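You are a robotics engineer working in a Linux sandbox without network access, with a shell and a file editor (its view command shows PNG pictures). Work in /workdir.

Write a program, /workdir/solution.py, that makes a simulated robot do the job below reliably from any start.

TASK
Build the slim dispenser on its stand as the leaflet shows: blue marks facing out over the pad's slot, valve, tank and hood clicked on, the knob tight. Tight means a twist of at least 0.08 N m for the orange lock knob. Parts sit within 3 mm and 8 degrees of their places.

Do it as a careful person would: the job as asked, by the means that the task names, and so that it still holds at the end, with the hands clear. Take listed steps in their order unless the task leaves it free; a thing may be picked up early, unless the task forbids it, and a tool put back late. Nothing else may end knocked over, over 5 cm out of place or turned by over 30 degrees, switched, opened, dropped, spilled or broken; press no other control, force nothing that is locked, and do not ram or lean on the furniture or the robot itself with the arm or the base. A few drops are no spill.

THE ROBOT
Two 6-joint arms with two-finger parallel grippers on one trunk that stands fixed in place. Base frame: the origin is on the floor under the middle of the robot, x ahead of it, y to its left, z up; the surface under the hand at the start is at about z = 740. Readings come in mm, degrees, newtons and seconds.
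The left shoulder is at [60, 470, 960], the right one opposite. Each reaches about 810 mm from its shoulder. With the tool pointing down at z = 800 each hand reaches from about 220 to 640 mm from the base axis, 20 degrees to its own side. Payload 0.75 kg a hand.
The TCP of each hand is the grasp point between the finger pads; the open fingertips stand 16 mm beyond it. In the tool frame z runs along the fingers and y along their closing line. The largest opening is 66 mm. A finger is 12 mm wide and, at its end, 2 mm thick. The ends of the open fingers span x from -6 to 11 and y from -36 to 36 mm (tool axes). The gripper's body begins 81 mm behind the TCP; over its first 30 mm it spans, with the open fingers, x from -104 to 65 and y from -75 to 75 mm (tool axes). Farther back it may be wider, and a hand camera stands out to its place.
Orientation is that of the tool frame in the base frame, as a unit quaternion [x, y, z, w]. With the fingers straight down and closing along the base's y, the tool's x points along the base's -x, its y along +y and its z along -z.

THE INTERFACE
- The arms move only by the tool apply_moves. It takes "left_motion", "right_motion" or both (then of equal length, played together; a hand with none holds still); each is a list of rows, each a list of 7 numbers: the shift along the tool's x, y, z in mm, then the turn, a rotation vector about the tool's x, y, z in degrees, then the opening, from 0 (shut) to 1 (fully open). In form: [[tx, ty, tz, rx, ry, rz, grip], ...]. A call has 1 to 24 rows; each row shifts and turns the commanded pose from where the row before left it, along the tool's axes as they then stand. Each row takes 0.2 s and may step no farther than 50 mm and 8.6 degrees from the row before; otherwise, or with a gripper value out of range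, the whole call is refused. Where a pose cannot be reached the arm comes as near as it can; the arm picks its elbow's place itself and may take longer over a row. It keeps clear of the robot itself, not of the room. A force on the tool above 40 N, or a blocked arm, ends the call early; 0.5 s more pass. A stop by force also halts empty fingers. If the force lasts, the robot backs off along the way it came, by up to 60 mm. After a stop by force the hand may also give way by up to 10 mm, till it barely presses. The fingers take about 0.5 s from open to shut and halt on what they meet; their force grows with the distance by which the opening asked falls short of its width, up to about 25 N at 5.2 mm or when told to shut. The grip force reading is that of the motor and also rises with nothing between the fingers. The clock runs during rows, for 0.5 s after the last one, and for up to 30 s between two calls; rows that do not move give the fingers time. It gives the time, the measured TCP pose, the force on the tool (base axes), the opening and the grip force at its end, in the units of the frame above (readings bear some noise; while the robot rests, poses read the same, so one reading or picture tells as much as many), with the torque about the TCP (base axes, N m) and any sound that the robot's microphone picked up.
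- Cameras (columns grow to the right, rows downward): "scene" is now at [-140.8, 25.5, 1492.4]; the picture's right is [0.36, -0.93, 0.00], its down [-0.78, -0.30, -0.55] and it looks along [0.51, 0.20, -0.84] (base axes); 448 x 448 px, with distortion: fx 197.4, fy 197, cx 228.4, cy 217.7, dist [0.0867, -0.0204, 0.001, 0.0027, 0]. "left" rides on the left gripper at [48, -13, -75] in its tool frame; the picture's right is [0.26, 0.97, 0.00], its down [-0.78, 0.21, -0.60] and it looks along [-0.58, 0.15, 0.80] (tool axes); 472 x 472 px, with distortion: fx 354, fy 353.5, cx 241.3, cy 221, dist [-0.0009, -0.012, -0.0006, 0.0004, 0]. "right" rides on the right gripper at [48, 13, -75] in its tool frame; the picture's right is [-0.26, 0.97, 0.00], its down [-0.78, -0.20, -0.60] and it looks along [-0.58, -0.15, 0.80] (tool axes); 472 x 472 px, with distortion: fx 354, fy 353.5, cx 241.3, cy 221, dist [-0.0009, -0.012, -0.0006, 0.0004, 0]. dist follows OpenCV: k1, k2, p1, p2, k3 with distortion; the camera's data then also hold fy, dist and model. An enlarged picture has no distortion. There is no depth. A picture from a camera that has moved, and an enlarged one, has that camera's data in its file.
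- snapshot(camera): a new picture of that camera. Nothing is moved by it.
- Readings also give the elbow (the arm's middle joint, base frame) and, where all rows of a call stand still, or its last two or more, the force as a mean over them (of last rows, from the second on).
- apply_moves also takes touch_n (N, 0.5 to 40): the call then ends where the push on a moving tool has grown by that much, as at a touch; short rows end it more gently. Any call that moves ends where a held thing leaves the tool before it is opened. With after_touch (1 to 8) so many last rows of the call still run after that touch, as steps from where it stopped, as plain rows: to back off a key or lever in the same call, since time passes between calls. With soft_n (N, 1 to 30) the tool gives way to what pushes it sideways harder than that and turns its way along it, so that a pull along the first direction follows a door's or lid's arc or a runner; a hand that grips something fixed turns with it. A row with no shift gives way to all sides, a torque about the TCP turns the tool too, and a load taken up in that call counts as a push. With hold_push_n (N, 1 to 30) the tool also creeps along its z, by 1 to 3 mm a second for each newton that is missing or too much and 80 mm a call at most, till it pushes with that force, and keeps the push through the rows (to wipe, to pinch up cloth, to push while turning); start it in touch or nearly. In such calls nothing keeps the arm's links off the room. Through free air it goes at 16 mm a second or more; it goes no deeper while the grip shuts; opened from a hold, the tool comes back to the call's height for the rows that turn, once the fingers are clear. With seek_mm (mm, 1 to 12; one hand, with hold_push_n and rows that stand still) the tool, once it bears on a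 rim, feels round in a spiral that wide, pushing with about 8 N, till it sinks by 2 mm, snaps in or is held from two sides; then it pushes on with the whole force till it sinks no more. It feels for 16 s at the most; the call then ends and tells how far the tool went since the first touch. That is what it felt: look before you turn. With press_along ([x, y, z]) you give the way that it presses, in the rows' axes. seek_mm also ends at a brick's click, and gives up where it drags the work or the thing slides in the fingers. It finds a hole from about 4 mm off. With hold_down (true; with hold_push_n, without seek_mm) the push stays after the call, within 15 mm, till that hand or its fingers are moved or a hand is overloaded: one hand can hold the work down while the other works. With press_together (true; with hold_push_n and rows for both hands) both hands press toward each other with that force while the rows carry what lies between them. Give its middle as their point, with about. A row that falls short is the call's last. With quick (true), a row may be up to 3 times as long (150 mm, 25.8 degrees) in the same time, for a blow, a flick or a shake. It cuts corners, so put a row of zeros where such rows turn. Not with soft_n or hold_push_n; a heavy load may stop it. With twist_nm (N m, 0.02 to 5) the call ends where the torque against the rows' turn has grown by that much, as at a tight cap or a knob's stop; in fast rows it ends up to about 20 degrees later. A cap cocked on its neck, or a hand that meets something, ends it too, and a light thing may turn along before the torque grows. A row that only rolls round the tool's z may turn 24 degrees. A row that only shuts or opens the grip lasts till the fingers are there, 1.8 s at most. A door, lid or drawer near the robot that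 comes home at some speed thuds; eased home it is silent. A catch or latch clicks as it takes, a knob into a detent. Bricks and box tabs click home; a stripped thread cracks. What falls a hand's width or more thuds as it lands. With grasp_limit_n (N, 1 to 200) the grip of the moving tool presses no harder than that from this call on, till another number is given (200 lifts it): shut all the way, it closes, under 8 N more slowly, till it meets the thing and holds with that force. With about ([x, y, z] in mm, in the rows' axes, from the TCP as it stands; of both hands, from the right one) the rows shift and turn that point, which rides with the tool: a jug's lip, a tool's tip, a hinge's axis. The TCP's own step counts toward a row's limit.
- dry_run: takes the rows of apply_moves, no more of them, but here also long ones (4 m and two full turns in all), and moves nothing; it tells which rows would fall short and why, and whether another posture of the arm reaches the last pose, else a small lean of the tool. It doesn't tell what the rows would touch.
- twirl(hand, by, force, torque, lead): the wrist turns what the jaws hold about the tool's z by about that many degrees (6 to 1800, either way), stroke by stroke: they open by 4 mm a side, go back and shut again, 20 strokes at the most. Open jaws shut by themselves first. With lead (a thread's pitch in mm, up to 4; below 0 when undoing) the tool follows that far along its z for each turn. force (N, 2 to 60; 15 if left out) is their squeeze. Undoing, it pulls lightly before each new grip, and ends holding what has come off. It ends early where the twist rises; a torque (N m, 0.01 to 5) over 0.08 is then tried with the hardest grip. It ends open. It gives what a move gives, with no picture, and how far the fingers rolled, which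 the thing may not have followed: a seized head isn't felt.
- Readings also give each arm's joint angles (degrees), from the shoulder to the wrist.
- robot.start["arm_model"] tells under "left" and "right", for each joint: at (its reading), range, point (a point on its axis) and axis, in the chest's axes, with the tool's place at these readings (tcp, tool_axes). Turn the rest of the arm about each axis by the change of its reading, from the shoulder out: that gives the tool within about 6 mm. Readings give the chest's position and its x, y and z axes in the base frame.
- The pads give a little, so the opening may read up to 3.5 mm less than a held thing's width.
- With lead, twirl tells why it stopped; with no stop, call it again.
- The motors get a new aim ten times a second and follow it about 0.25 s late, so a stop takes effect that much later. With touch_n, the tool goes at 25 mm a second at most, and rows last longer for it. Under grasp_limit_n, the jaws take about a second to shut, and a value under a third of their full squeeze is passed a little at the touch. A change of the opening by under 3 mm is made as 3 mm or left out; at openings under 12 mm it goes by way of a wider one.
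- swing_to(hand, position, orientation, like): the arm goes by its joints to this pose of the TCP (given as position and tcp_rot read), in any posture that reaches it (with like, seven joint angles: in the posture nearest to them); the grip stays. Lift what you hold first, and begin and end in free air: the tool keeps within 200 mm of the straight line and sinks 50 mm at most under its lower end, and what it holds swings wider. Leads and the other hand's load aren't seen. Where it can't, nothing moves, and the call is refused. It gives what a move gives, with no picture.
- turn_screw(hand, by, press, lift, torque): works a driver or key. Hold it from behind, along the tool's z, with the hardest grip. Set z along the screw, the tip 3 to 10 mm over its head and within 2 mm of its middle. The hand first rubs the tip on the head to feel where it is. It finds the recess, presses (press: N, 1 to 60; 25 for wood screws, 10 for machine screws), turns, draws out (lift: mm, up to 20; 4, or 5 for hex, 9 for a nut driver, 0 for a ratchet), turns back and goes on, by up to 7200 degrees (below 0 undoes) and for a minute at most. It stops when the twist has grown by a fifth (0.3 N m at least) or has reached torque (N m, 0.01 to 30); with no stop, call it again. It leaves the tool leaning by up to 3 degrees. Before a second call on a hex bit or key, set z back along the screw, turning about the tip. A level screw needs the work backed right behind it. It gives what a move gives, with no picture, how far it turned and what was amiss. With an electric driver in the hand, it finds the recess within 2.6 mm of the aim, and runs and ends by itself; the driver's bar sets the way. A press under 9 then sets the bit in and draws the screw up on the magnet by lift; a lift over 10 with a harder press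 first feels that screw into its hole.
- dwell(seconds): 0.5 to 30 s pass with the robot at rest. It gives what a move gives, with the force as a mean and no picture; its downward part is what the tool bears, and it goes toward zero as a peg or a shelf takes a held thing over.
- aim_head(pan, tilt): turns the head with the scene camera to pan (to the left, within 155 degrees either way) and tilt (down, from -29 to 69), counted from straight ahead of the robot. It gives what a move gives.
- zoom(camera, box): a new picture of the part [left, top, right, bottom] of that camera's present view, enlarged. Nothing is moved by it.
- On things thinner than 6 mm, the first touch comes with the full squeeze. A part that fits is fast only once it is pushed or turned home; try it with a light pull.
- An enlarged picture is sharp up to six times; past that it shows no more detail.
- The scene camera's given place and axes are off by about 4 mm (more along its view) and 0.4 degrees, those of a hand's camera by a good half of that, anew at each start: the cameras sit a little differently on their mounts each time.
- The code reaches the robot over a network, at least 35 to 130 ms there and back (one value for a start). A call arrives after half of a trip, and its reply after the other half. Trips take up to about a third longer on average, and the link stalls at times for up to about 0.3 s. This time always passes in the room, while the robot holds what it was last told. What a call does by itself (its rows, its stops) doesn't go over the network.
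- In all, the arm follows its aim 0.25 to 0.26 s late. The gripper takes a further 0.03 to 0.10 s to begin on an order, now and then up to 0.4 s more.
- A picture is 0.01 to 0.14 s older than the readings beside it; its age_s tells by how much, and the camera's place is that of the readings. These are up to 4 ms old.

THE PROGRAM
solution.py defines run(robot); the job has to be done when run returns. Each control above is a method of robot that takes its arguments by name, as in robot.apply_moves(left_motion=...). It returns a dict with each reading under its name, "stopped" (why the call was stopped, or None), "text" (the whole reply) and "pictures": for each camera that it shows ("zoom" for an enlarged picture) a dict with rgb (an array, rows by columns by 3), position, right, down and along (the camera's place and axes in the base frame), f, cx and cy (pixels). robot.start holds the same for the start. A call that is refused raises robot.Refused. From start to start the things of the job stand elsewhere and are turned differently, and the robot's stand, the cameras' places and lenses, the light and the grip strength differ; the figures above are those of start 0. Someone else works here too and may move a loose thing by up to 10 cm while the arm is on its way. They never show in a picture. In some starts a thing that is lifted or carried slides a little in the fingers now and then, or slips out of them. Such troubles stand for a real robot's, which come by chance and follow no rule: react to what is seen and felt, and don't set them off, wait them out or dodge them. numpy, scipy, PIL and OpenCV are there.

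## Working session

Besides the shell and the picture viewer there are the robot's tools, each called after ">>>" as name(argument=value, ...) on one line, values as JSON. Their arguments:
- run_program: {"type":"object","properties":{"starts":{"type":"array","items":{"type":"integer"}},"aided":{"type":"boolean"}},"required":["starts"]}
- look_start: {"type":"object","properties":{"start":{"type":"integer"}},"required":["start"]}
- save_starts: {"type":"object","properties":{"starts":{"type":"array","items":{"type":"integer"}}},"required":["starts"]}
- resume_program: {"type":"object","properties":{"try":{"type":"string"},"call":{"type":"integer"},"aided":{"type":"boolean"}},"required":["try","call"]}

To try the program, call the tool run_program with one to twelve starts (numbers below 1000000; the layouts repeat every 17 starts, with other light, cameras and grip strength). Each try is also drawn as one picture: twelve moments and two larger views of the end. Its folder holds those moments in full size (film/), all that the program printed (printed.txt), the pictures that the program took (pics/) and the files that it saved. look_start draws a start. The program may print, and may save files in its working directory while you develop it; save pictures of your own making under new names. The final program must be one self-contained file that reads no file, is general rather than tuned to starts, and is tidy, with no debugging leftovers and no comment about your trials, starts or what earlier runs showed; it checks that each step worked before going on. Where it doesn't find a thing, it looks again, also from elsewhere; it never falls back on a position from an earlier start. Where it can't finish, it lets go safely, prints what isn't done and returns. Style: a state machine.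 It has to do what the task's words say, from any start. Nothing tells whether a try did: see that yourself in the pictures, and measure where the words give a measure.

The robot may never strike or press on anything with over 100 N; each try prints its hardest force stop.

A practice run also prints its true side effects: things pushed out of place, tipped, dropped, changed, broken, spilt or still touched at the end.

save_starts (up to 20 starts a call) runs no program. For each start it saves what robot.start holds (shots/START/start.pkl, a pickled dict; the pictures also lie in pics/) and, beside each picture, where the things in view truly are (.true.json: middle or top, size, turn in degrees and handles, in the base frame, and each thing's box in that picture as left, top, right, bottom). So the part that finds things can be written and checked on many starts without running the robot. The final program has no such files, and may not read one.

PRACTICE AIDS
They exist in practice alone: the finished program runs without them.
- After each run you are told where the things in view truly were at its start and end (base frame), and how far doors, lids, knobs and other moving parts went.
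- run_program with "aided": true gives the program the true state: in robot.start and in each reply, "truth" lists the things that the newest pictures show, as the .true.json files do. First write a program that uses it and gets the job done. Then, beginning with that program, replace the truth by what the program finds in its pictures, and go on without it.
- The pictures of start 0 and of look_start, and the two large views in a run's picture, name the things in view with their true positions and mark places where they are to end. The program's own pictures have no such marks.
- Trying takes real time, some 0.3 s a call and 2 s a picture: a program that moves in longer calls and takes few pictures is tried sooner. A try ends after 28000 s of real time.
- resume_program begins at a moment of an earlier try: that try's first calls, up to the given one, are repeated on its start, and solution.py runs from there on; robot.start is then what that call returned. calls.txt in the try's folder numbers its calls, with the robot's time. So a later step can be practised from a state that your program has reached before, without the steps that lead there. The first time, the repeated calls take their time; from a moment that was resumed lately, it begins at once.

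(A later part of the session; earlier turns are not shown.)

```bash
cd /workdir && cat src/a_geom.py src/b_things.py
```

```text
from functools import lru_cache
from itertools import product

import cv2
import numpy as np
from scipy.spatial.transform import Rotation

# --------------------------------------------------------------------------- poses

UP = np.array([0.0, 0.0, 1.0])


def unit(v):
    v = np.asarray(v, float)
    return v / max(np.linalg.norm(v), 1e-12)


def turn(vector):
    """Rotation matrix of a rotation vector in degrees."""
    return cv2.Rodrigues(np.radians(np.asarray(vector, float)))[0]


def turn_of(matrix):
    """Rotation vector in degrees of a rotation matrix or pose."""
    return Rotation.from_matrix(matrix[:3, :3]).as_rotvec(degrees=True)


def pose(position=(0, 0, 0), rotation=None):
    T = np.eye(4)
    T[:3, 3] = position
    if rotation is not None:
        T[:3, :3] = rotation
    return T


def spin(x=0.0, y=0.0, z=0.0):
    return pose(rotation=turn([x, y, z]))


def shift(x=0.0, y=0.0, z=0.0):
    return pose((x, y, z))


def inv(T):
    return pose(-T[:3, :3].T @ T[:3, 3], T[:3, :3].T)


def apply(T, points):
    return np.asarray(points, float) @ T[:3, :3].T + T[:3, 3]


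def angle(a, b):
    return np.degrees(np.arccos(np.clip(unit(a) @ unit(b), -1, 1)))


def align(a, b):
    """Shortest rotation that takes direction a to direction b."""
    axis = np.cross(unit(a), unit(b))
    if np.linalg.norm(axis) < 1e-9:
        axis = np.cross(a, (0.31, 0.87, 0.38))
    return turn(unit(axis) * angle(a, b))


def turned_about(T, point, rotation):
    return pose(point) @ pose(rotation=rotation) @ pose(-np.asarray(point)) @ T


def heading(v):
    return np.degrees(np.arctan2(v[1], v[0]))


def wrap(degrees, period=360.0):
    return (degrees + period / 2) % period - period / 2


def blend(A, B, share):
    return pose(A[:3, 3] + share * (B[:3, 3] - A[:3, 3]), A[:3, :3] @ turn(share * turn_of(inv(A) @ B)))


def gap(A, B):
    """Distance in mm and in degrees between two poses."""
    return np.linalg.norm(A[:3, 3] - B[:3, 3]), np.linalg.norm(turn_of(inv(A) @ B))


# --------------------------------------------------------------------------- shapes

def lathe(profile, paint, at=(0, 0), sides=32):
    """Skin of revolution; the profile of (radius, z) runs up the outside and inward over the top."""
    a = np.arange(sides) * 2 * np.pi / sides
    rings = [np.c_[at[0] + max(r, 0.01) * np.cos(a), at[1] + max(r, 0.01) * np.sin(a), np.full(sides, z)]
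             for r, z in profile]
    return np.array(rings), paint


def prism(profile, paint, at=(0, 0)):
    """Skin of rectangles; the profile holds (half length in x, half length in y, z)."""
    corners = np.array([[1, 1], [-1, 1], [-1, -1], [1, -1]])
    rings = [np.c_[corners * np.maximum([hx, hy], 0.01) + at, np.full(4, z)] for hx, hy, z in profile]
    return np.array(rings), paint


def block(hx, hy, z0, z1, paint, at=(0, 0)):
    return prism([(0, 0, z0), (hx, hy, z0), (hx, hy, z1), (0, 0, z1)], paint, at)


def moved(skin, T):
    return apply(T, skin[0]), skin[1]


class Shape:
    """Quad mesh with its creases. The rim of an open skin counts as a crease, so a flat skin is a printed mark."""

    def __init__(self, skins):
        quads, paints, ends, sides, rims = [], [], [], [], []
        for rings, paint in skins:
            k, n = rings.shape[:2]
            ahead = np.roll(rings, -1, axis=1)
            face = len(paints) + np.arange((k - 1) * n).reshape(k - 1, n)
            quads.append(np.stack([rings[:-1], ahead[:-1], ahead[1:], rings[1:]], 2).reshape(-1, 4, 3))
            paints += [paint] * face.size
            ends += [np.stack([rings, ahead], 2).reshape(-1, 2, 3), np.stack([rings[:-1], rings[1:]], 2).reshape(-1, 2, 3)]
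            sides += [np.stack([np.r_[face[:1], face], np.r_[face, face[-1:]]], 2).reshape(-1, 2),
                      np.stack([np.roll(face, 1, axis=1), face], 2).reshape(-1, 2)]
            rims += [np.repeat(np.isin(np.arange(k), (0, k - 1)), n), np.zeros(face.size, bool)]
        self.quads, self.paints = np.concatenate(quads), np.array(paints)
        normals = np.cross(self.quads[:, 2] - self.quads[:, 0], self.quads[:, 3] - self.quads[:, 1])
        self.areas = np.linalg.norm(normals, axis=1) / 2
        self.normals = normals / np.maximum(2 * self.areas, 1e-12)[:, None]
        self.middles = self.quads.mean(1)
        self.ends, self.sides = np.concatenate(ends), np.concatenate(sides)
        bend = np.einsum('ij,ij->i', self.normals[self.sides[:, 0]], self.normals[self.sides[:, 1]])
        self.crease = (bend < 0.93) | np.concatenate(rims)
        self.usable = np.linalg.norm(self.ends[:, 1] - self.ends[:, 0], axis=1) > 0.1
        self.points = self.quads.reshape(-1, 3)
        self.low, self.high = self.points.min(0), self.points.max(0)
        self.middle = (self.low + self.high) / 2
        self.radius = np.linalg.norm(self.points - self.middle, axis=1).max()

    def facing(self, eye):
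        return np.einsum('ij,ij->i', self.normals, eye - self.middles) > 0

    def hides(self, eye, points, slack=0.6):
        """Which points lie behind this shape as seen from the eye (all in the shape's frame)."""
        front = self.facing(eye) & (self.areas > 0.01)
        q, normals = self.quads[front] - eye, self.normals[front]
        rays = points - eye
        length = np.linalg.norm(rays, axis=1)
        rays = (rays / length[:, None]).astype(np.float32)
        inside = np.ones((len(points), len(q)), bool)
        for i in range(4):
            inside &= rays @ np.cross(q[:, i], q[:, (i + 1) % 4]).astype(np.float32).T <= 1e-4
        row, col = np.nonzero(inside)
        slope = np.minimum(np.einsum('ij,ij->i', rays[row], normals[col]), -1e-6)
        depth = np.einsum('ij,ij->i', q[col, 0], normals[col]) / slope
        hidden = np.zeros(len(points), bool)
        hidden[row[(depth > 0) & (depth < length[row] - np.minimum(slack / np.sqrt(-slope), 5 * slack))]] = True
        return hidden

    def edge_samples(self, eye, spacing):
        """Edge numbers and shares along them for the creases and outlines that face the eye."""
        front = self.facing(eye)[self.sides]
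        outline = front[:, 0] != front[:, 1]
        edges = np.nonzero(self.usable & (outline | (self.crease & front.any(1))))[0]
        a, b = self.ends[edges, 0] - eye, self.ends[edges, 1] - eye
        seen = np.linalg.norm(np.cross(a, b), axis=1) / np.linalg.norm(a + b, axis=1) * 2
        marks = np.r_[0, np.cumsum(seen)]
        along = np.arange(spacing / 2, marks[-1], spacing)
        index = np.searchsorted(marks, along) - 1
        return edges[index], (along - marks[index]) / seen[index]

    def on_edges(self, edges, shares):
        a, b = self.ends[edges, 0], self.ends[edges, 1]
        return a + shares[:, None] * (b - a), (b - a) / np.linalg.norm(b - a, axis=1)[:, None]

    def face_samples(self, eye, count):
        """Points spread over the faces that the eye sees, with their paints."""
        rays = eye - self.middles
        weight = self.areas * np.maximum(np.einsum('ij,ij->i', self.normals, rays), 0)
        marks = np.cumsum(weight)
        k = np.arange(count)
        face = np.searchsorted(marks, (k + 0.5) / count * marks[-1])
        s, t = (0.1 + 0.8 * (k * 0.7549 % 1))[:, None], (0.1 + 0.8 * (k * 0.5698 % 1))[:, None]
        q = self.quads[face]
        points = (1 - t) * ((1 - s) * q[:, 0] + s * q[:, 1]) + t * ((1 - s) * q[:, 3] + s * q[:, 2])
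        keep = ~self.hides(eye, points, 0.02)
        return points[keep], self.paints[face[keep]]


class Solid:
    """A box or an upright cylinder that the hands have to keep clear of."""

    def __init__(self, half, z0, z1, at=(0, 0), placed=np.eye(4)):
        self.round = np.isscalar(half)
        self.half = np.r_[np.ones(2) * half, (z1 - z0) / 2]
        self.placed = placed @ shift(at[0], at[1], (z0 + z1) / 2)
        self.radius = np.linalg.norm(self.half)

    def distance(self, T, points):
        """Signed distances from the points to this solid of a thing at the pose T."""
        T = T @ self.placed
        local = np.abs((points - T[:3, 3]) @ T[:3, :3])
        if self.round:
            local = np.c_[np.hypot(local[:, 0], local[:, 1]), local[:, 2]]
        over = local - self.half[self.round:]
        return np.linalg.norm(np.maximum(over, 0), axis=1) + np.minimum(over.max(1), 0)

    def surface(self, spacing):
        axes = [np.linspace(-h, h, int(2 * h / spacing) + 2) for h in self.half]
        grid = np.stack(np.meshgrid(*axes), -1).reshape(-1, 3)
        grid = grid[(np.abs(grid) > self.half - 1e-6).any(1)]
        if self.round:
            grid[:, :2] *= np.minimum(self.half[0] / np.maximum(np.hypot(grid[:, 0], grid[:, 1]), 1e-6), 1)[:, None]
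        return apply(self.placed, grid)


# --------------------------------------------------------------------------- the things of the job

TABLE = 740.0


class Kind:
    """What a thing looks like and the room it takes. `turns` lists the turns about z that leave it the same
    (None: all of them), `tilts` the ways it can come to lie, the first `usual` ones being the likeliest, and
    `seat` is its place in the stand's frame."""

    def __init__(self, skins, solids, turns=(0,), tilts=((0, 0),), usual=1, main=None, seat=None):
        self.skins, self.shape, self.solids, self.turns, self.seat = skins, Shape(skins), solids, turns, seat
        self.usual, self.main = usual, main or skins[0][1]
        self.rests = [self.resting(tilt) for tilt in tilts]
        self.surface = np.concatenate([solid.surface(8.0) for solid in solids])

    def resting(self, tilt):
        """Its pose over the point beneath its middle, when it lies on a level top with that tilt."""
        T = spin(*tilt)
        return shift(*-apply(T, self.shape.middle)[:2], -apply(T, self.shape.points)[:, 2].min()) @ T


def dot(radius, z, paint, at=(0, 0)):
    return lathe([(radius, z + 0.05), (0, z + 0.05)], paint, at, 16)


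def on_front(skin, x, z):
    """Moves a flat mark onto the face that looks along -x."""
    return moved(skin, shift(x - 0.05, 0, z) @ spin(y=-90))


STAND = Kind(
    [prism([(54.8, 49.9, 0), (54.8, 49.9, 3), (0, 0, 3)], 'steel', (5, 0)),
     prism([(10.3, 21.6, 3), (10.3, 21.6, 29.2)], 'steel', (22.5, 0)),
     block(40.35, 27.9, 29.2, 35.2, 'dark', (-7.65, 0)),
     prism([(29.7, 24.75, 35.2), (29.7, 24.75, 41.2), (27.7, 22.75, 44.2), (26.55, 21.6, 44.2), (26.55, 21.6, 35.2)], 'dark'),
     lathe([(12, 35.2), (12, 49.2), (7.5, 49.2), (6, 47.6), (6, 29.2)], 'dark'),
     prism([(6.5, 21.6, 35.2), (6.5, 21.6, 51.2), (5, 20.1, 51.2), (3.4, 19.4, 40), (3.4, 19.4, 35.2)], 'dark', (-41.6, 0))]
    + [dot(4, 3, 'steel', (5 + x, y)) for x in (-45, 45) for y in (-40, 40)],
    [Solid((55, 50), 0, 3, (5, 0)), Solid((11, 22), 3, 29, (22.5, 0)), Solid((40.5, 28), 29, 35.2, (-7.5, 0)),
     Solid((30, 25), 35, 44.2), Solid(12, 35, 49.2), Solid((6.5, 21.6), 35, 51.2, (-41.6, 0))], main='dark')

RACK = Kind(
    [block(25, 75, 0, 34, 'brown'), dot(3.8, 34.3, 'steel', (18, -68)), dot(3.8, 34.3, 'steel', (-18, 68))]
    + [dot(6.2, 34, 'dark', (0, y)) for y in (-50, 0, 50)],
    [Solid((25, 75), 0, 34)], turns=(0, 180))

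HOLDER = Kind(
    [block(20.7, 36.1, 0, 4, 'brown'), block(11.8, 28, 4, 21, 'brown')],
    [Solid((21, 36), 0, 4), Solid((12, 28), 0, 21)], turns=(0, 180))

PANEL = shift(-21.5, 0, 134.5) @ spin(y=-60)
LEAFLET = Kind(
    [moved(prism([(150, 210, 0), (0, 0, 0)], 'white'), PANEL)],
    [Solid((151, 210), -5, 0, placed=PANEL), Solid((97, 210), 0, 4)])

NOZZLE = Kind(
    [lathe([(0, 0), (2, 0), (5.15, 5.6), (5.15, 29), (12, 29), (12, 40), (7.4, 40), (5.9, 38.6), (5.9, 31.8), (0, 31.8)], 'white')],
    [Solid(5.2, 0, 29), Solid(12, 29, 40)], turns=None, tilts=((0, 0), (0, 73.7), (0, 180)), seat=shift(z=20.2))

PUMP = Kind(
    [lathe([(0, 0), (3.6, 0), (5.15, 2), (5.15, 8), (14.1, 8), (14.1, 24), (13.5, 24), (13.5, 36), (7.4, 36), (5.9, 34.6),
            (5.9, 27.5), (0, 27.5)], 'blue')],
    [Solid(5.2, 0, 8), Solid(14, 8, 36)], turns=None, tilts=((0, 0), (0, 90), (0, 180)), seat=shift(z=52.2))

VALVE = Kind(
    [lathe([(0, 0), (3.6, 0), (5.15, 2), (5.15, 8), (11, 8), (11, 18), (10, 19), (0, 19)], 'red'), dot(3.9, 19, 'dark')],
    [Solid(5.2, 0, 8), Solid(11, 8, 19)], turns=None, tilts=((0, 0), (0, 47), (0, 90), (0, 180)), seat=shift(z=80.2))

TANK = Kind(
    [prism([(33, 28, 66), (33, 28, 142), (29.5, 24.4, 142), (29.5, 24.4, 148), (0, 0, 148)], 'white'),
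     prism([(0, 0, 63), (29.9, 24.9, 63), (29.9, 24.9, 0), (33, 28, 0), (33, 28, 66)], 'dark'),
     lathe([(21, 148), (21, 151), (16.5, 151), (16.5, 148.1)], 'white'),
     on_front(prism([(71, 15.5, 0), (0, 0, 0)], 'blue'), -33, 71)],
    [Solid((33, 28), 63, 142), Solid((29.5, 24.5), 142, 148), Solid(21, 148, 151.5)]
    + [Solid((1.5, 28), 0, 63, (x, 0)) for x in (-31.5, 31.5)] + [Solid((33, 1.5), 0, 63, (0, y)) for y in (-26.5, 26.5)],
    tilts=((90, 0), (-90, 0), (0, 0), (0, 90), (0, -90), (0, 180)), usual=2, seat=shift(z=35.2))

PAD = Kind(
    [prism([(0, 0, 19), (5.8, 22.2, 19), (7, 23.4, 20.2), (7, 23.4, 61.8), (5.8, 22.2, 63), (0, 0, 63)], 'grey'),
     block(2.8, 18.5, 0, 19, 'grey'), on_front(dot(12.5, 0, 'blue'), -7, 47.4)],
    [Solid((7, 23.2), 19, 63), Solid((3, 18.5), 0, 19)], tilts=((0, 90), (0, -90), (90, 0), (-90, 0), (0, 180)), seat=shift(-41.6, 0, 35.2))

STRAINER = Kind(
    [lathe([(0, 0), (13, 0), (15.1, 2), (15.1, 26.2), (20.3, 26.2), (20.3, 37), (12.9, 37), (12.9, 3), (0, 3)], 'yellow')],
    [Solid(15.1, 0, 26), Solid(20.4, 26, 37)], turns=None, tilts=((0, 0), (0, 78), (0, 180)), seat=shift(z=160.2))

HOOD = Kind(
    [prism([(0, 0, 21), (30, 25, 21), (30, 25, 0), (32.95, 27.9, 0), (32.95, 27.9, 24), (0, 0, 24)], 'dark'),
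     lathe([(3.05, 24), (3.05, 32.7), (2, 34), (0, 34)], 'steel', sides=16)],
    [Solid((33, 28), 0, 24), Solid(3, 24, 34)], turns=(0, 180), tilts=((0, 0), (159, 0), (0, 162), (90, 0), (0, 90)), seat=shift(z=177.2))

KNOB = Kind(
    [lathe([(0, 11), (3.6, 11), (3.6, 0), (13.3, 0), (13.3, 12.4), (11.8, 14), (0, 14)], 'orange')],
    [Solid(13.3, 0, 14)], turns=None, tilts=((0, 0), (0, 90), (0, 180)), seat=shift(z=201.2))

PARTS = dict(nozzle=NOZZLE, pump=PUMP, valve=VALVE, tank=TANK, pad=PAD, strainer=STRAINER, hood=HOOD, knob=KNOB)
FIXTURES = dict(stand=STAND, rack=RACK, holder=HOLDER, leaflet=LEAFLET)
STORED = dict(rack=dict(pump=shift(0, 0, 26), valve=shift(0, -50, 26)), holder=dict(pad=shift(z=4)))

NEIGHBOUR = Kind(                       # the next work place along the bench, in the stand's frame
    [moved(LEAFLET.skins[0], shift(219, 650)), block(20, 20, 0, 66, 'blue', (-20, 480)), block(70, 60, 0, 135, 'steel', (10, 650))],
    [Solid((151, 230), -60, 5, placed=shift(219, 650) @ PANEL), Solid(22, 0, 66, (-20, 480)), Solid((110, 65), 0, 140, (-10, 650))])


def loaded(fixture):
    """A fixture together with the parts that it holds at first."""
    skins = [moved(skin, T) for name, T in STORED[fixture].items() for skin in PARTS[name].skins]
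    return Kind(FIXTURES[fixture].skins + skins, FIXTURES[fixture].solids)

# --------------------------------------------------------------------------- the gripper

WIDEST = 66.0
TIP = np.array([2.9, 0.0, 16.3])        # between the fingertips, in the tool's frame
BODY = [Solid((32, 75), -125, -81), Solid((52, 26), -160, -81, (-52, 0)), Solid((33, 28), -125, -70, (33, 0)),
        Solid((36, 40), -230, -125)]


def finger_ring(width, back):
    """Corners of one finger's cross-section, so many mm behind its tip."""
    inner, outer = width / 2 - 0.08 + 0.102 * min(back, 62), width / 2 + 1.7 + 0.441 * min(back, 55)
    low, high = -2.1 - 0.36 * min(back, 75), 7.9 + 0.197 * back if back <= 55 else 30
    return [(x, y, TIP[2] - back) for x, y in ((high, outer), (low, outer), (low, inner), (high, inner))]


@lru_cache(16)
def finger_shape(width):
    """Both fingers with their cut-outs; only the edges near the tips are fit for measuring."""
    rings = np.array([finger_ring(width, back) for back in (90, 64, 55, 42, 0, 0)])
    rings[-1] += 0.999 * (rings[-1].mean(0) - rings[-1])
    notch = np.array([(x, width / 2 - 0.13 + 0.102 * back, TIP[2] - back) for x, back in ((5.6, 37.7), (1.75, 17.7), (-5.4, 37.7))])
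    notch = np.array([notch, notch + 0.999 * (notch.mean(0) - notch)])
    shape = Shape([(skin, 'dark') for one in (rings, notch) for skin in (one, (one * (1, -1, 1))[:, ::-1])])
    shape.usable &= shape.ends[:, :, 2].max(1) > -10
    return shape


@lru_cache(16)
def gripper_points(width):
    """Points all over the gripper, with the room that each of them needs."""
    rings = np.array([finger_ring(width, back) for back in (0, 4, 9, 15, 22, 30, 38, 46, 55, 64, 76)])
    finger = np.r_[rings, (rings + np.roll(rings, 1, axis=1)) / 2].reshape(-1, 3)
    points = np.concatenate([finger, finger * (1, -1, 1)] + [solid.surface(18.0) for solid in BODY])
    return points, np.minimum(0.5 + 0.1 * (TIP[2] - points[:, 2]), 9.0)


def leaning(tip, azimuth, lean):
    """Tool pose with the fingertips at a point; it leans from straight down toward the azimuth, camera underneath."""
    return pose(tip, turn([0, 0, azimuth]) @ turn([0, -lean, 0]) @ np.diag([-1.0, 1.0, -1.0])) @ pose(-TIP)


def backed(T, mm):
    return T @ shift(z=-mm)


def raised(T, mm):
    return shift(z=mm) @ T
```

```bash
cd /workdir && cat src/c_vision.py src/d_kin.py
```

```text
# --------------------------------------------------------------------------- pictures

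PAINTS = dict(                          # ranges of hue, saturation and value
    blue=((203, 236), (0.36, 2), (0.15, 2)), brown=((10, 29), (0.3, 0.72), (0.05, 0.52)),
    dark=((-99, 999), (-1, 0.48), (-1, 0.5)), grey=((-99, 999), (-1, 0.24), (0.26, 0.82)),
    steel=((-99, 999), (-1, 0.23), (0.2, 2)), white=((-99, 999), (-1, 0.25), (0.45, 2)),
    orange=((10, 31), (0.64, 2), (0.33, 2)), red=((-12, 10), (0.55, 2), (0.15, 2)),
    yellow=((32, 60), (0.65, 2), (0.15, 2)), wood=((28, 47), (0.22, 0.66), (0.3, 2)))
SHRINK = 3                              # coarse searches run on a picture this many times smaller


class Fixed:
    def __init__(self, T):
        self.pose = T


class View:
    """One picture without distortion; `frame.pose` tells where its camera is."""

    def __init__(self, picture, frame=None):
        self.rgb = np.ascontiguousarray(picture['rgb'])
        self.f, self.centre = float(picture['f']), np.array([picture['cx'], picture['cy']], float)
        self.size = np.array(self.rgb.shape[1::-1])
        self.frame = frame or Fixed(camera_of(picture))
        self.soft = cv2.GaussianBlur(self.rgb.astype(np.float32), (0, 0), 0.8)
        self.hsv = cv2.cvtColor(self.soft / 255, cv2.COLOR_RGB2HSV)
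        self.hsv[..., 0] = wrap(self.hsv[..., 0] - 120) + 120
        self.maps = {}

    @property
    def camera(self):
        return self.frame.pose

    @property
    def eye(self):
        return self.camera[:3, 3]

    def project(self, points):
        local = apply(inv(self.camera), points)
        depth = np.maximum(local[..., 2], 1.0)
        return self.centre + self.f * local[..., :2] / depth[..., None], depth

    def ray(self, uv):
        return self.camera[:3, :3] @ unit(np.r_[(np.asarray(uv) - self.centre) / self.f, 1])

    def at_height(self, uv, z):
        ray = self.ray(uv)
        return self.eye + ray * (z - self.eye[2]) / min(ray[2], -0.01)

    def within(self, uv, margin=3):
        return ((uv > margin) & (uv < self.size - 1 - margin)).all(-1)

    def paint(self, name):
        """How well each pixel agrees with a paint, from 0 to 1."""
        if name not in self.maps:
            low, high = np.array(PAINTS[name], np.float32).T
            inside = np.minimum(self.hsv - low, high - self.hsv) / np.float32([4, 0.08, 0.08])
            self.maps[name] = np.clip(inside + 0.5, 0, 1).min(2)
        return self.maps[name]

    def coarse(self, name):
        """A shrunken map with a blank border, of a paint or of the edges across one of eight directions."""
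        if ('coarse', name) not in self.maps:
            found = self.edge_maps() if name not in PAINTS else {name: shrunk(self.paint(name))}
            self.maps.update({('coarse', key): np.pad(m, 200) for key, m in found.items()})
        return self.maps['coarse', name]

    def edge_maps(self):
        small = shrunk(np.sqrt(self.soft + 4) * 16)
        gx, gy = cv2.Sobel(small, cv2.CV_32F, 1, 0) / 8, cv2.Sobel(small, cv2.CV_32F, 0, 1) / 8
        best = (gx ** 2 + gy ** 2).argmax(2)[..., None]
        gx, gy = np.take_along_axis(gx, best, 2)[..., 0], np.take_along_axis(gy, best, 2)[..., 0]
        power, way = gx ** 2 + gy ** 2, np.arctan2(gy, gx)
        power = power / (power + 4.0 ** 2)
        return {k: cv2.GaussianBlur(power * (np.cos(way - k * np.pi / 8) ** 6 - 0.22), (0, 0), 0.8) for k in range(8)}


def blocked(eye, points, blockers):
    """Which points lie behind any of the blockers, given as pairs of shape and pose."""
    hidden = np.zeros(len(points), bool)
    for shape, T in blockers:
        source, local = apply(inv(T), eye), apply(inv(T), points)
        rays = local - source
        share = np.clip(rays @ (shape.middle - source) / (rays ** 2).sum(1), 0, 1)
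        near = ~hidden & (np.linalg.norm(source + share[:, None] * rays - shape.middle, axis=1) < shape.radius)
        if near.any():
            hidden[near] = shape.hides(source, local[near])
    return hidden


def shrunk(image):
    rows, columns = np.array(image.shape[:2]) // SHRINK
    return cv2.resize(image[:rows * SHRINK, :columns * SHRINK], (columns, rows), interpolation=cv2.INTER_AREA)


def camera_of(picture):
    u, _, vt = np.linalg.svd(np.c_[picture['right'], picture['down'], picture['along']])
    return pose(picture['position'], u @ vt)


def joined(tiles):
    """One picture out of several enlarged parts of the same view."""
    f = np.mean([t['f'] for t in tiles])
    corners = np.array([[(0 - t['cx'], 0 - t['cy']), np.array(t['rgb'].shape[1::-1]) - (t['cx'], t['cy'])] for t in tiles])
    corners = corners * f / np.array([t['f'] for t in tiles])[:, None, None]
    low, high = corners[:, 0].min(0), corners[:, 1].max(0)
    rgb = np.zeros((*(high - low).astype(int)[::-1], 3), np.uint8)
    for tile, corner in zip(tiles, corners[:, 0]):
        cv2.warpAffine(tile['rgb'], np.c_[np.eye(2) * f / tile['f'], corner - low], rgb.shape[1::-1], rgb,
                       cv2.INTER_LINEAR, cv2.BORDER_TRANSPARENT)
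    return dict(tiles[0], rgb=rgb, f=f, cx=-low[0], cy=-low[1])


# --------------------------------------------------------------------------- fitting shapes to pictures

class Trace:
    """The visible edges of a shape in one view, with the picture's edges found near them."""

    def __init__(self, view, shape, T, blockers=(), spacing=5.0, margin=3):
        eye = apply(inv(T), view.eye)
        depth = np.linalg.norm(eye - shape.middle)
        self.edges, self.shares = shape.edge_samples(eye, max(spacing * depth / view.f, shape.radius / 45))
        points, ways = shape.on_edges(self.edges, self.shares)
        own = ~shape.hides(eye, points)
        keep = own & view.within(view.project(apply(T, points))[0], margin)
        keep[keep] = ~blocked(view.eye, apply(T, points[keep]), blockers)
        self.share_seen = keep.sum() / max(own.sum(), 1)
        self.view, self.points, self.ways = view, points[keep], ways[keep]
        self.edges, self.shares = self.edges[keep], self.shares[keep]
        self.place(T)

    def place(self, T):
        self.uv = self.view.project(apply(T, self.points))[0]
        along = self.view.project(apply(T, self.points + 0.1 * self.ways))[0] - self.uv
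        self.along = along / np.maximum(np.linalg.norm(along, axis=1), 1e-9)[:, None]
        self.across = self.along[:, ::-1] * (1, -1)

    def search(self, reach, keep=4):
        """Finds the strongest steps in colour across each edge, up to `reach` pixels from it."""
        steps = np.arange(-reach - 2, reach + 3, dtype=float)
        grid = self.uv[:, None] + steps[None, :, None] * self.across[:, None]
        profile = sum(cv2.remap(self.view.soft, (grid + t * self.along[:, None]).astype(np.float32), None,
                                cv2.INTER_LINEAR, borderMode=cv2.BORDER_REPLICATE) for t in (-3, -1.5, 0, 1.5, 3)) / 5
        slope = np.linalg.norm(profile[:, 2:] - profile[:, :-2], axis=2) / 2
        left, mid, right = slope[:, :-2], slope[:, 1:-1], slope[:, 2:]
        peaks = np.where((mid >= left) & (mid > right), mid, 0) * 8 / np.sqrt(profile[:, 2:-2].mean(2) + 4)
        best = np.argsort(-peaks, axis=1)[:, :keep]
        fine = (left - right) / np.minimum(2 * (left - 2 * mid + right), -1e-6)
        self.offsets = steps[2:-2][best] + np.clip(np.take_along_axis(fine, best, 1), -0.5, 0.5)
        height = np.take_along_axis(peaks, best, 1)
        self.strength = height ** 2 / (height ** 2 + 3.0 ** 2) * np.sqrt(height / np.maximum(height[:, :1], 1e-6))

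    def errors(self, points, scale):
        """Signed distances in pixels from the projected points to the likeliest found edges, and their weights."""
        moved_by = np.einsum('ij,ij->i', self.view.project(points)[0] - self.uv, self.across)
        errors = self.offsets - moved_by[:, None]
        weights = self.strength / (1 + (errors / scale) ** 2) ** 2
        best = weights.argmax(1)[:, None]
        return np.take_along_axis(errors, best, 1)[:, 0], np.take_along_axis(weights, best, 1)[:, 0]

    def slopes(self, points, pivot):
        """Change of those distances per mm of shift and per degree of turn about the pivot."""
        camera = self.view.camera
        local = apply(inv(camera), points)
        g = np.c_[self.across, -np.einsum('ij,ij->i', self.across, local[:, :2]) / local[:, 2]]
        g = (g * self.view.f / local[:, 2:]) @ camera[:3, :3].T
        return np.c_[g, np.radians(np.cross(points - pivot, g))]


def painted(view, shape, T, blockers, count=80):
    """Pixels that should show the shape's faces, with their paints."""
    points, paints = shape.face_samples(apply(inv(T), view.eye), count)
    points = apply(T, points)
    keep = ~blocked(view.eye, points, blockers)
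    return view.project(points[keep])[0], paints[keep]


def change(shape, A, B):
    """Shift of the shape's middle and turn about it, from pose A to pose B."""
    return np.r_[apply(B, shape.middle) - apply(A, shape.middle), turn_of(B @ inv(A))]


def changed(shape, T, step):
    return pose(step[:3]) @ turned_about(T, apply(T, shape.middle), turn(step[3:]))


class Fit:
    """A shape's pose fitted to the edges in a view, starting at T. `cover` is the covariance of its change from
    the prior pose. `weight` and `pull` hold what the picture alone says, as a quadratic about the result."""

    def __init__(self, view, shape, T, cover, prior=None, blockers=(), reaches=(10, 6, 4, 2)):
        prior = T if prior is None else prior
        stiffness = np.linalg.inv(cover + np.eye(6) * 1e-6)
        self.pose, self.score, self.likeness, self.share_seen = T, 0.0, 0.0, 0.0
        self.edges = self.paint = 0.0
        per_mm = view.f / view.project(apply(T, shape.middle))[1]
        for i, reach in enumerate(reaches):
            if i % 2 == 0:
                trace = Trace(view, shape, T, blockers)
            if len(trace.points) < 12:
                return
            trace.place(T)
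            trace.search(reach)
            for scale in (0.8, 0.6, 0.4, 0.4):
                points = apply(T, trace.points)
                errors, weights = trace.errors(points, max(reach * scale, 0.25 * per_mm, 1.0))
                J = trace.slopes(points, apply(T, shape.middle))
                weights = weights / ((0.6 * reach) ** 2 + (0.3 * per_mm) ** 2)
                self.weight, pull = J.T @ (J * weights[:, None]), J.T @ (errors * weights)
                step = np.linalg.solve(stiffness + self.weight, pull - stiffness @ change(shape, prior, T))
                T, self.pull = changed(shape, T, step), pull - self.weight @ step
        self.pose, self.share_seen = T, trace.share_seen
        self.edges = float(trace.errors(apply(T, trace.points), max(2.0, 0.45 * per_mm))[1].mean())
        spots, paints = painted(view, shape, T, blockers)
        inside = view.within(spots, 0)
        agreed = [view.paint(paint)[v, u] for (u, v), paint in zip(spots[inside].round().astype(int), paints[inside])]
        self.paint = float(np.mean(agreed)) if agreed else 0.0
        self.score = self.edges * min(1.0, self.paint + 0.2)
        self.likeness = self.edges * min(1.0, self.paint + 0.55)


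def slide(view, shape, T, reach_mm, blockers=(), count=3):
    """Slides the shape's edges and paints over the picture. Returns the best scores, each with the ray on which
    the shape's middle then lies."""
    uv, depth = view.project(apply(T, shape.middle))
    reach = int(min(reach_mm * view.f / depth / SHRINK, 60)) + 1
    trace = Trace(view, shape, T, blockers, 6.0, -reach * SHRINK // 2)
    spots, paints = painted(view, shape, T, blockers, 50)
    if len(trace.points) < 10 or not len(spots):
        return []
    ways = np.round(np.arctan2(trace.across[:, 1], trace.across[:, 0]) / np.pi * 8).astype(int) % 8
    score = np.zeros((2 * reach + 1,) * 2, np.float32)
    for places, names, weight in ((trace.uv, ways, 1.0), (spots, paints, 0.5)):
        corners = np.round(np.clip(places + 0.5, -300, view.size + 300) / SHRINK - 0.5).astype(int) + 200 - reach
        for (u, v), name in zip(corners, names):
            score += view.coarse(name)[v:v + 2 * reach + 1, u:u + 2 * reach + 1] * (weight / len(names))
    found = []
    for _ in range(count):
        v, u = np.unravel_index(score.argmax(), score.shape)
        found.append((float(score[v, u]) * trace.share_seen ** 0.3, view.ray(uv + (np.array([u, v]) - reach) * SHRINK)))
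        score[max(v - 3, 0):v + 4, max(u - 3, 0):u + 4] = -1
    return found


def blobs(view, paint, size, height, allowed, blockers, count):
    """Places at that height where a patch of the paint, about that many mm across, stands out."""
    depth = np.linalg.norm(view.at_height(view.size / 2, height) - view.eye)
    sigma = 0.3 * size * view.f / depth / SHRINK
    small = view.paint(paint).copy()
    for shape, T in blockers:
        for quad in view.project(apply(T, shape.quads))[0]:
            cv2.fillConvexPoly(small, quad.round().astype(np.int32), 0)
    small = shrunk(small)
    strength = cv2.GaussianBlur(small, (0, 0), sigma) - 0.6 * cv2.GaussianBlur(small, (0, 0), 2.5 * sigma)
    rows, columns = np.nonzero((strength > 0.06) & (strength == cv2.dilate(strength, np.ones((2 * int(sigma) + 3,) * 2))))
    order = np.argsort(-strength[rows, columns])
    places = [view.at_height((np.array([columns[i], rows[i]]) + 0.5) * SHRINK, height) for i in order]
    return [place for place in places if allowed(place)][:count]


def table_outline(view):
    """The outline of the bench's top in the base frame's x and y."""
    wood = cv2.morphologyEx(shrunk(view.paint('wood')), cv2.MORPH_OPEN, np.ones((5, 5))) > 0.7
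    _, labels, sizes, _ = cv2.connectedComponentsWithStats(wood.astype(np.uint8))
    large = 1 + np.nonzero(sizes[1:, cv2.CC_STAT_AREA] > 0.03 * wood.sum())[0]
    corners = cv2.convexHull(np.argwhere(np.isin(labels, large))[:, ::-1].astype(np.int32))[:, 0]
    return np.float32([view.at_height((uv + 0.5) * SHRINK, TABLE)[:2] for uv in corners])


def lying_cover(mm=15.0, degrees=8.0):
    return np.diag([mm, mm, 0.3, 0.1, 0.1, degrees]) ** 2


def best_placed(view, shape, starts, reach_mm, blockers, reaches=(7, 5, 3, 2)):
    """The best fit of a shape that keeps its height and tilt, out of several rough poses."""
    trials = []
    for T in starts:
        middle = apply(T, shape.middle)
        trials += [(score, pose(view.eye + ray * (middle[2] - view.eye[2]) / ray[2] - middle) @ T)
                   for score, ray in slide(view, shape, T, reach_mm, blockers, 2)]
    trials.sort(key=lambda trial: -trial[0])
    fits = [Fit(view, shape, T, lying_cover(), blockers=blockers, reaches=reaches) for _, T in trials[:6]]
    return max(fits, key=merit, default=None)


def merit(fit):
    return fit.score * min(1.0, 0.4 + fit.share_seen)


def hunt(view, kind, rests, allowed, blockers):
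    """Fits for a thing that lies somewhere on the table in one of the given ways, the best first."""
    shape, fits = kind.shape, []
    main = shape.paints == kind.main
    heart = np.average(shape.middles[main], axis=0, weights=shape.areas[main])
    size = np.median(np.ptp(shape.quads[main].reshape(-1, 3), axis=0))
    for rest in rests:
        span = 360 if abs(rest[2, 2]) < 0.99 else 360 // len(kind.turns) if kind.turns else 1
        turned = [spin(z=yaw) @ rest for yaw in range(0, span, 12)]
        for place in blobs(view, kind.main, size, TABLE + apply(rest, heart)[2], allowed, blockers, 6):
            fits.append(best_placed(view, shape, [pose(place - apply(T, heart)) @ T for T in turned], 10 + size / 2, blockers))
    return sorted((fit for fit in fits if fit and allowed(apply(fit.pose, shape.middle))), key=merit, reverse=True)
# --------------------------------------------------------------------------- arm kinematics

TURNING = [0, 1, 3, 4, 5, 6]        # the joints that move, out of the seven that are read


class Chain:
    """Six turning joints with a ball wrist, in the base frame."""

    def __init__(self, model, chest):
        self.at = np.array(model['at'], float)[TURNING]
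        self.limits = np.array(model['range'], float)[TURNING]
        self.points = apply(chest, np.array(model['point'], float)[TURNING])
        self.axes = np.array([unit(chest[:3, :3] @ a) for a in np.array(model['axis'], float)[TURNING]])
        u, _, vt = np.linalg.svd(np.array(model['tool_axes'], float).T)
        self.home = chest @ pose(model['tcp'], u @ vt)
        self.shoulder, elbow, wrist = self.points[1], self.points[2], self.points[4]
        self.upper, self.lower = np.linalg.norm(elbow - self.shoulder), np.linalg.norm(wrist - elbow)
        self.wrist = apply(inv(self.home), wrist)
        self.bend = angle(elbow - self.shoulder, wrist - elbow)
        self.rise = 90 - angle(elbow - self.shoulder, UP)
        self.azimuth = heading(wrist - self.shoulder)
        self.forearm = np.c_[self.axes[3], self.axes[2], np.cross(self.axes[3], self.axes[2])]

    def links(self, q):
        """How each link has moved from its place in the model."""
        T, moves = np.eye(4), []
        for point, axis, change in zip(self.points, self.axes, q - self.at):
            R = turn(axis * change)
            T = T @ pose(point - R @ point, R)
            moves.append(T)
        return moves

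    def tool(self, q):
        return self.links(q)[-1] @ self.home

    def jacobian(self, q):
        """Shift (mm) and turn (degrees) of the tool per degree of each joint."""
        moves = self.links(q)
        tcp = (moves[-1] @ self.home)[:3, 3]
        axes = np.array([T[:3, :3] @ a for T, a in zip(moves, self.axes)])
        points = np.array([apply(T, p) for T, p in zip(moves, self.points)])
        return np.r_[np.radians(np.cross(axes, tcp - points)).T, axes.T]

    def solve(self, T):
        """Joint angles for a pose, elbow up and wrist bent down; None where it lies out of reach."""
        reach = apply(T, self.wrist) - self.shoulder
        far = np.linalg.norm(reach)
        if not 120 < far < self.upper + self.lower - 0.5:
            return None
        bend = np.degrees(np.arccos((far ** 2 - self.upper ** 2 - self.lower ** 2) / (2 * self.upper * self.lower)))
        rise = 90 - angle(reach, UP) + np.degrees(np.arccos((far ** 2 + self.upper ** 2 - self.lower ** 2) / (2 * far * self.upper)))
        q = self.at.copy()
        q[:3] += (wrap(heading(reach) - self.azimuth) * np.sign(self.axes[0, 2]), self.rise - rise, bend - self.bend)
        arm = turn(self.axes[0] * (q[0] - self.at[0])) @ turn(self.axes[1] * (q[1] - self.at[1] + q[2] - self.at[2]))
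        roll, pitch, side = self.forearm.T @ arm.T @ T[:3, 2]
        outward = np.sign(self.forearm[:, 0] @ (self.points[4] - self.points[2]))
        q[3] = np.degrees(np.arctan2(outward * pitch, -outward * side))
        q[4] = np.degrees(np.arccos(np.clip(outward * roll, -1, 1)))
        bent = arm @ turn(self.axes[3] * (q[3] - self.at[3])) @ turn(self.axes[4] * (q[4] - self.at[4]))
        rest = bent.T @ T[:3, :3] @ self.home[:3, :3].T
        x = self.home[:3, 0]
        q[5] = wrap(self.at[5] + np.degrees(np.arctan2(np.cross(x, rest @ x) @ self.axes[5], x @ rest @ x)))
        return q


def chest_of(reading):
    return pose(reading['chest position'], np.array(reading['chest axes'], float).T)


def tool_of(reading, side):
    return pose(reading[side + '_position'], Rotation.from_quat(reading[side + '_tcp_rot']).as_matrix())
```

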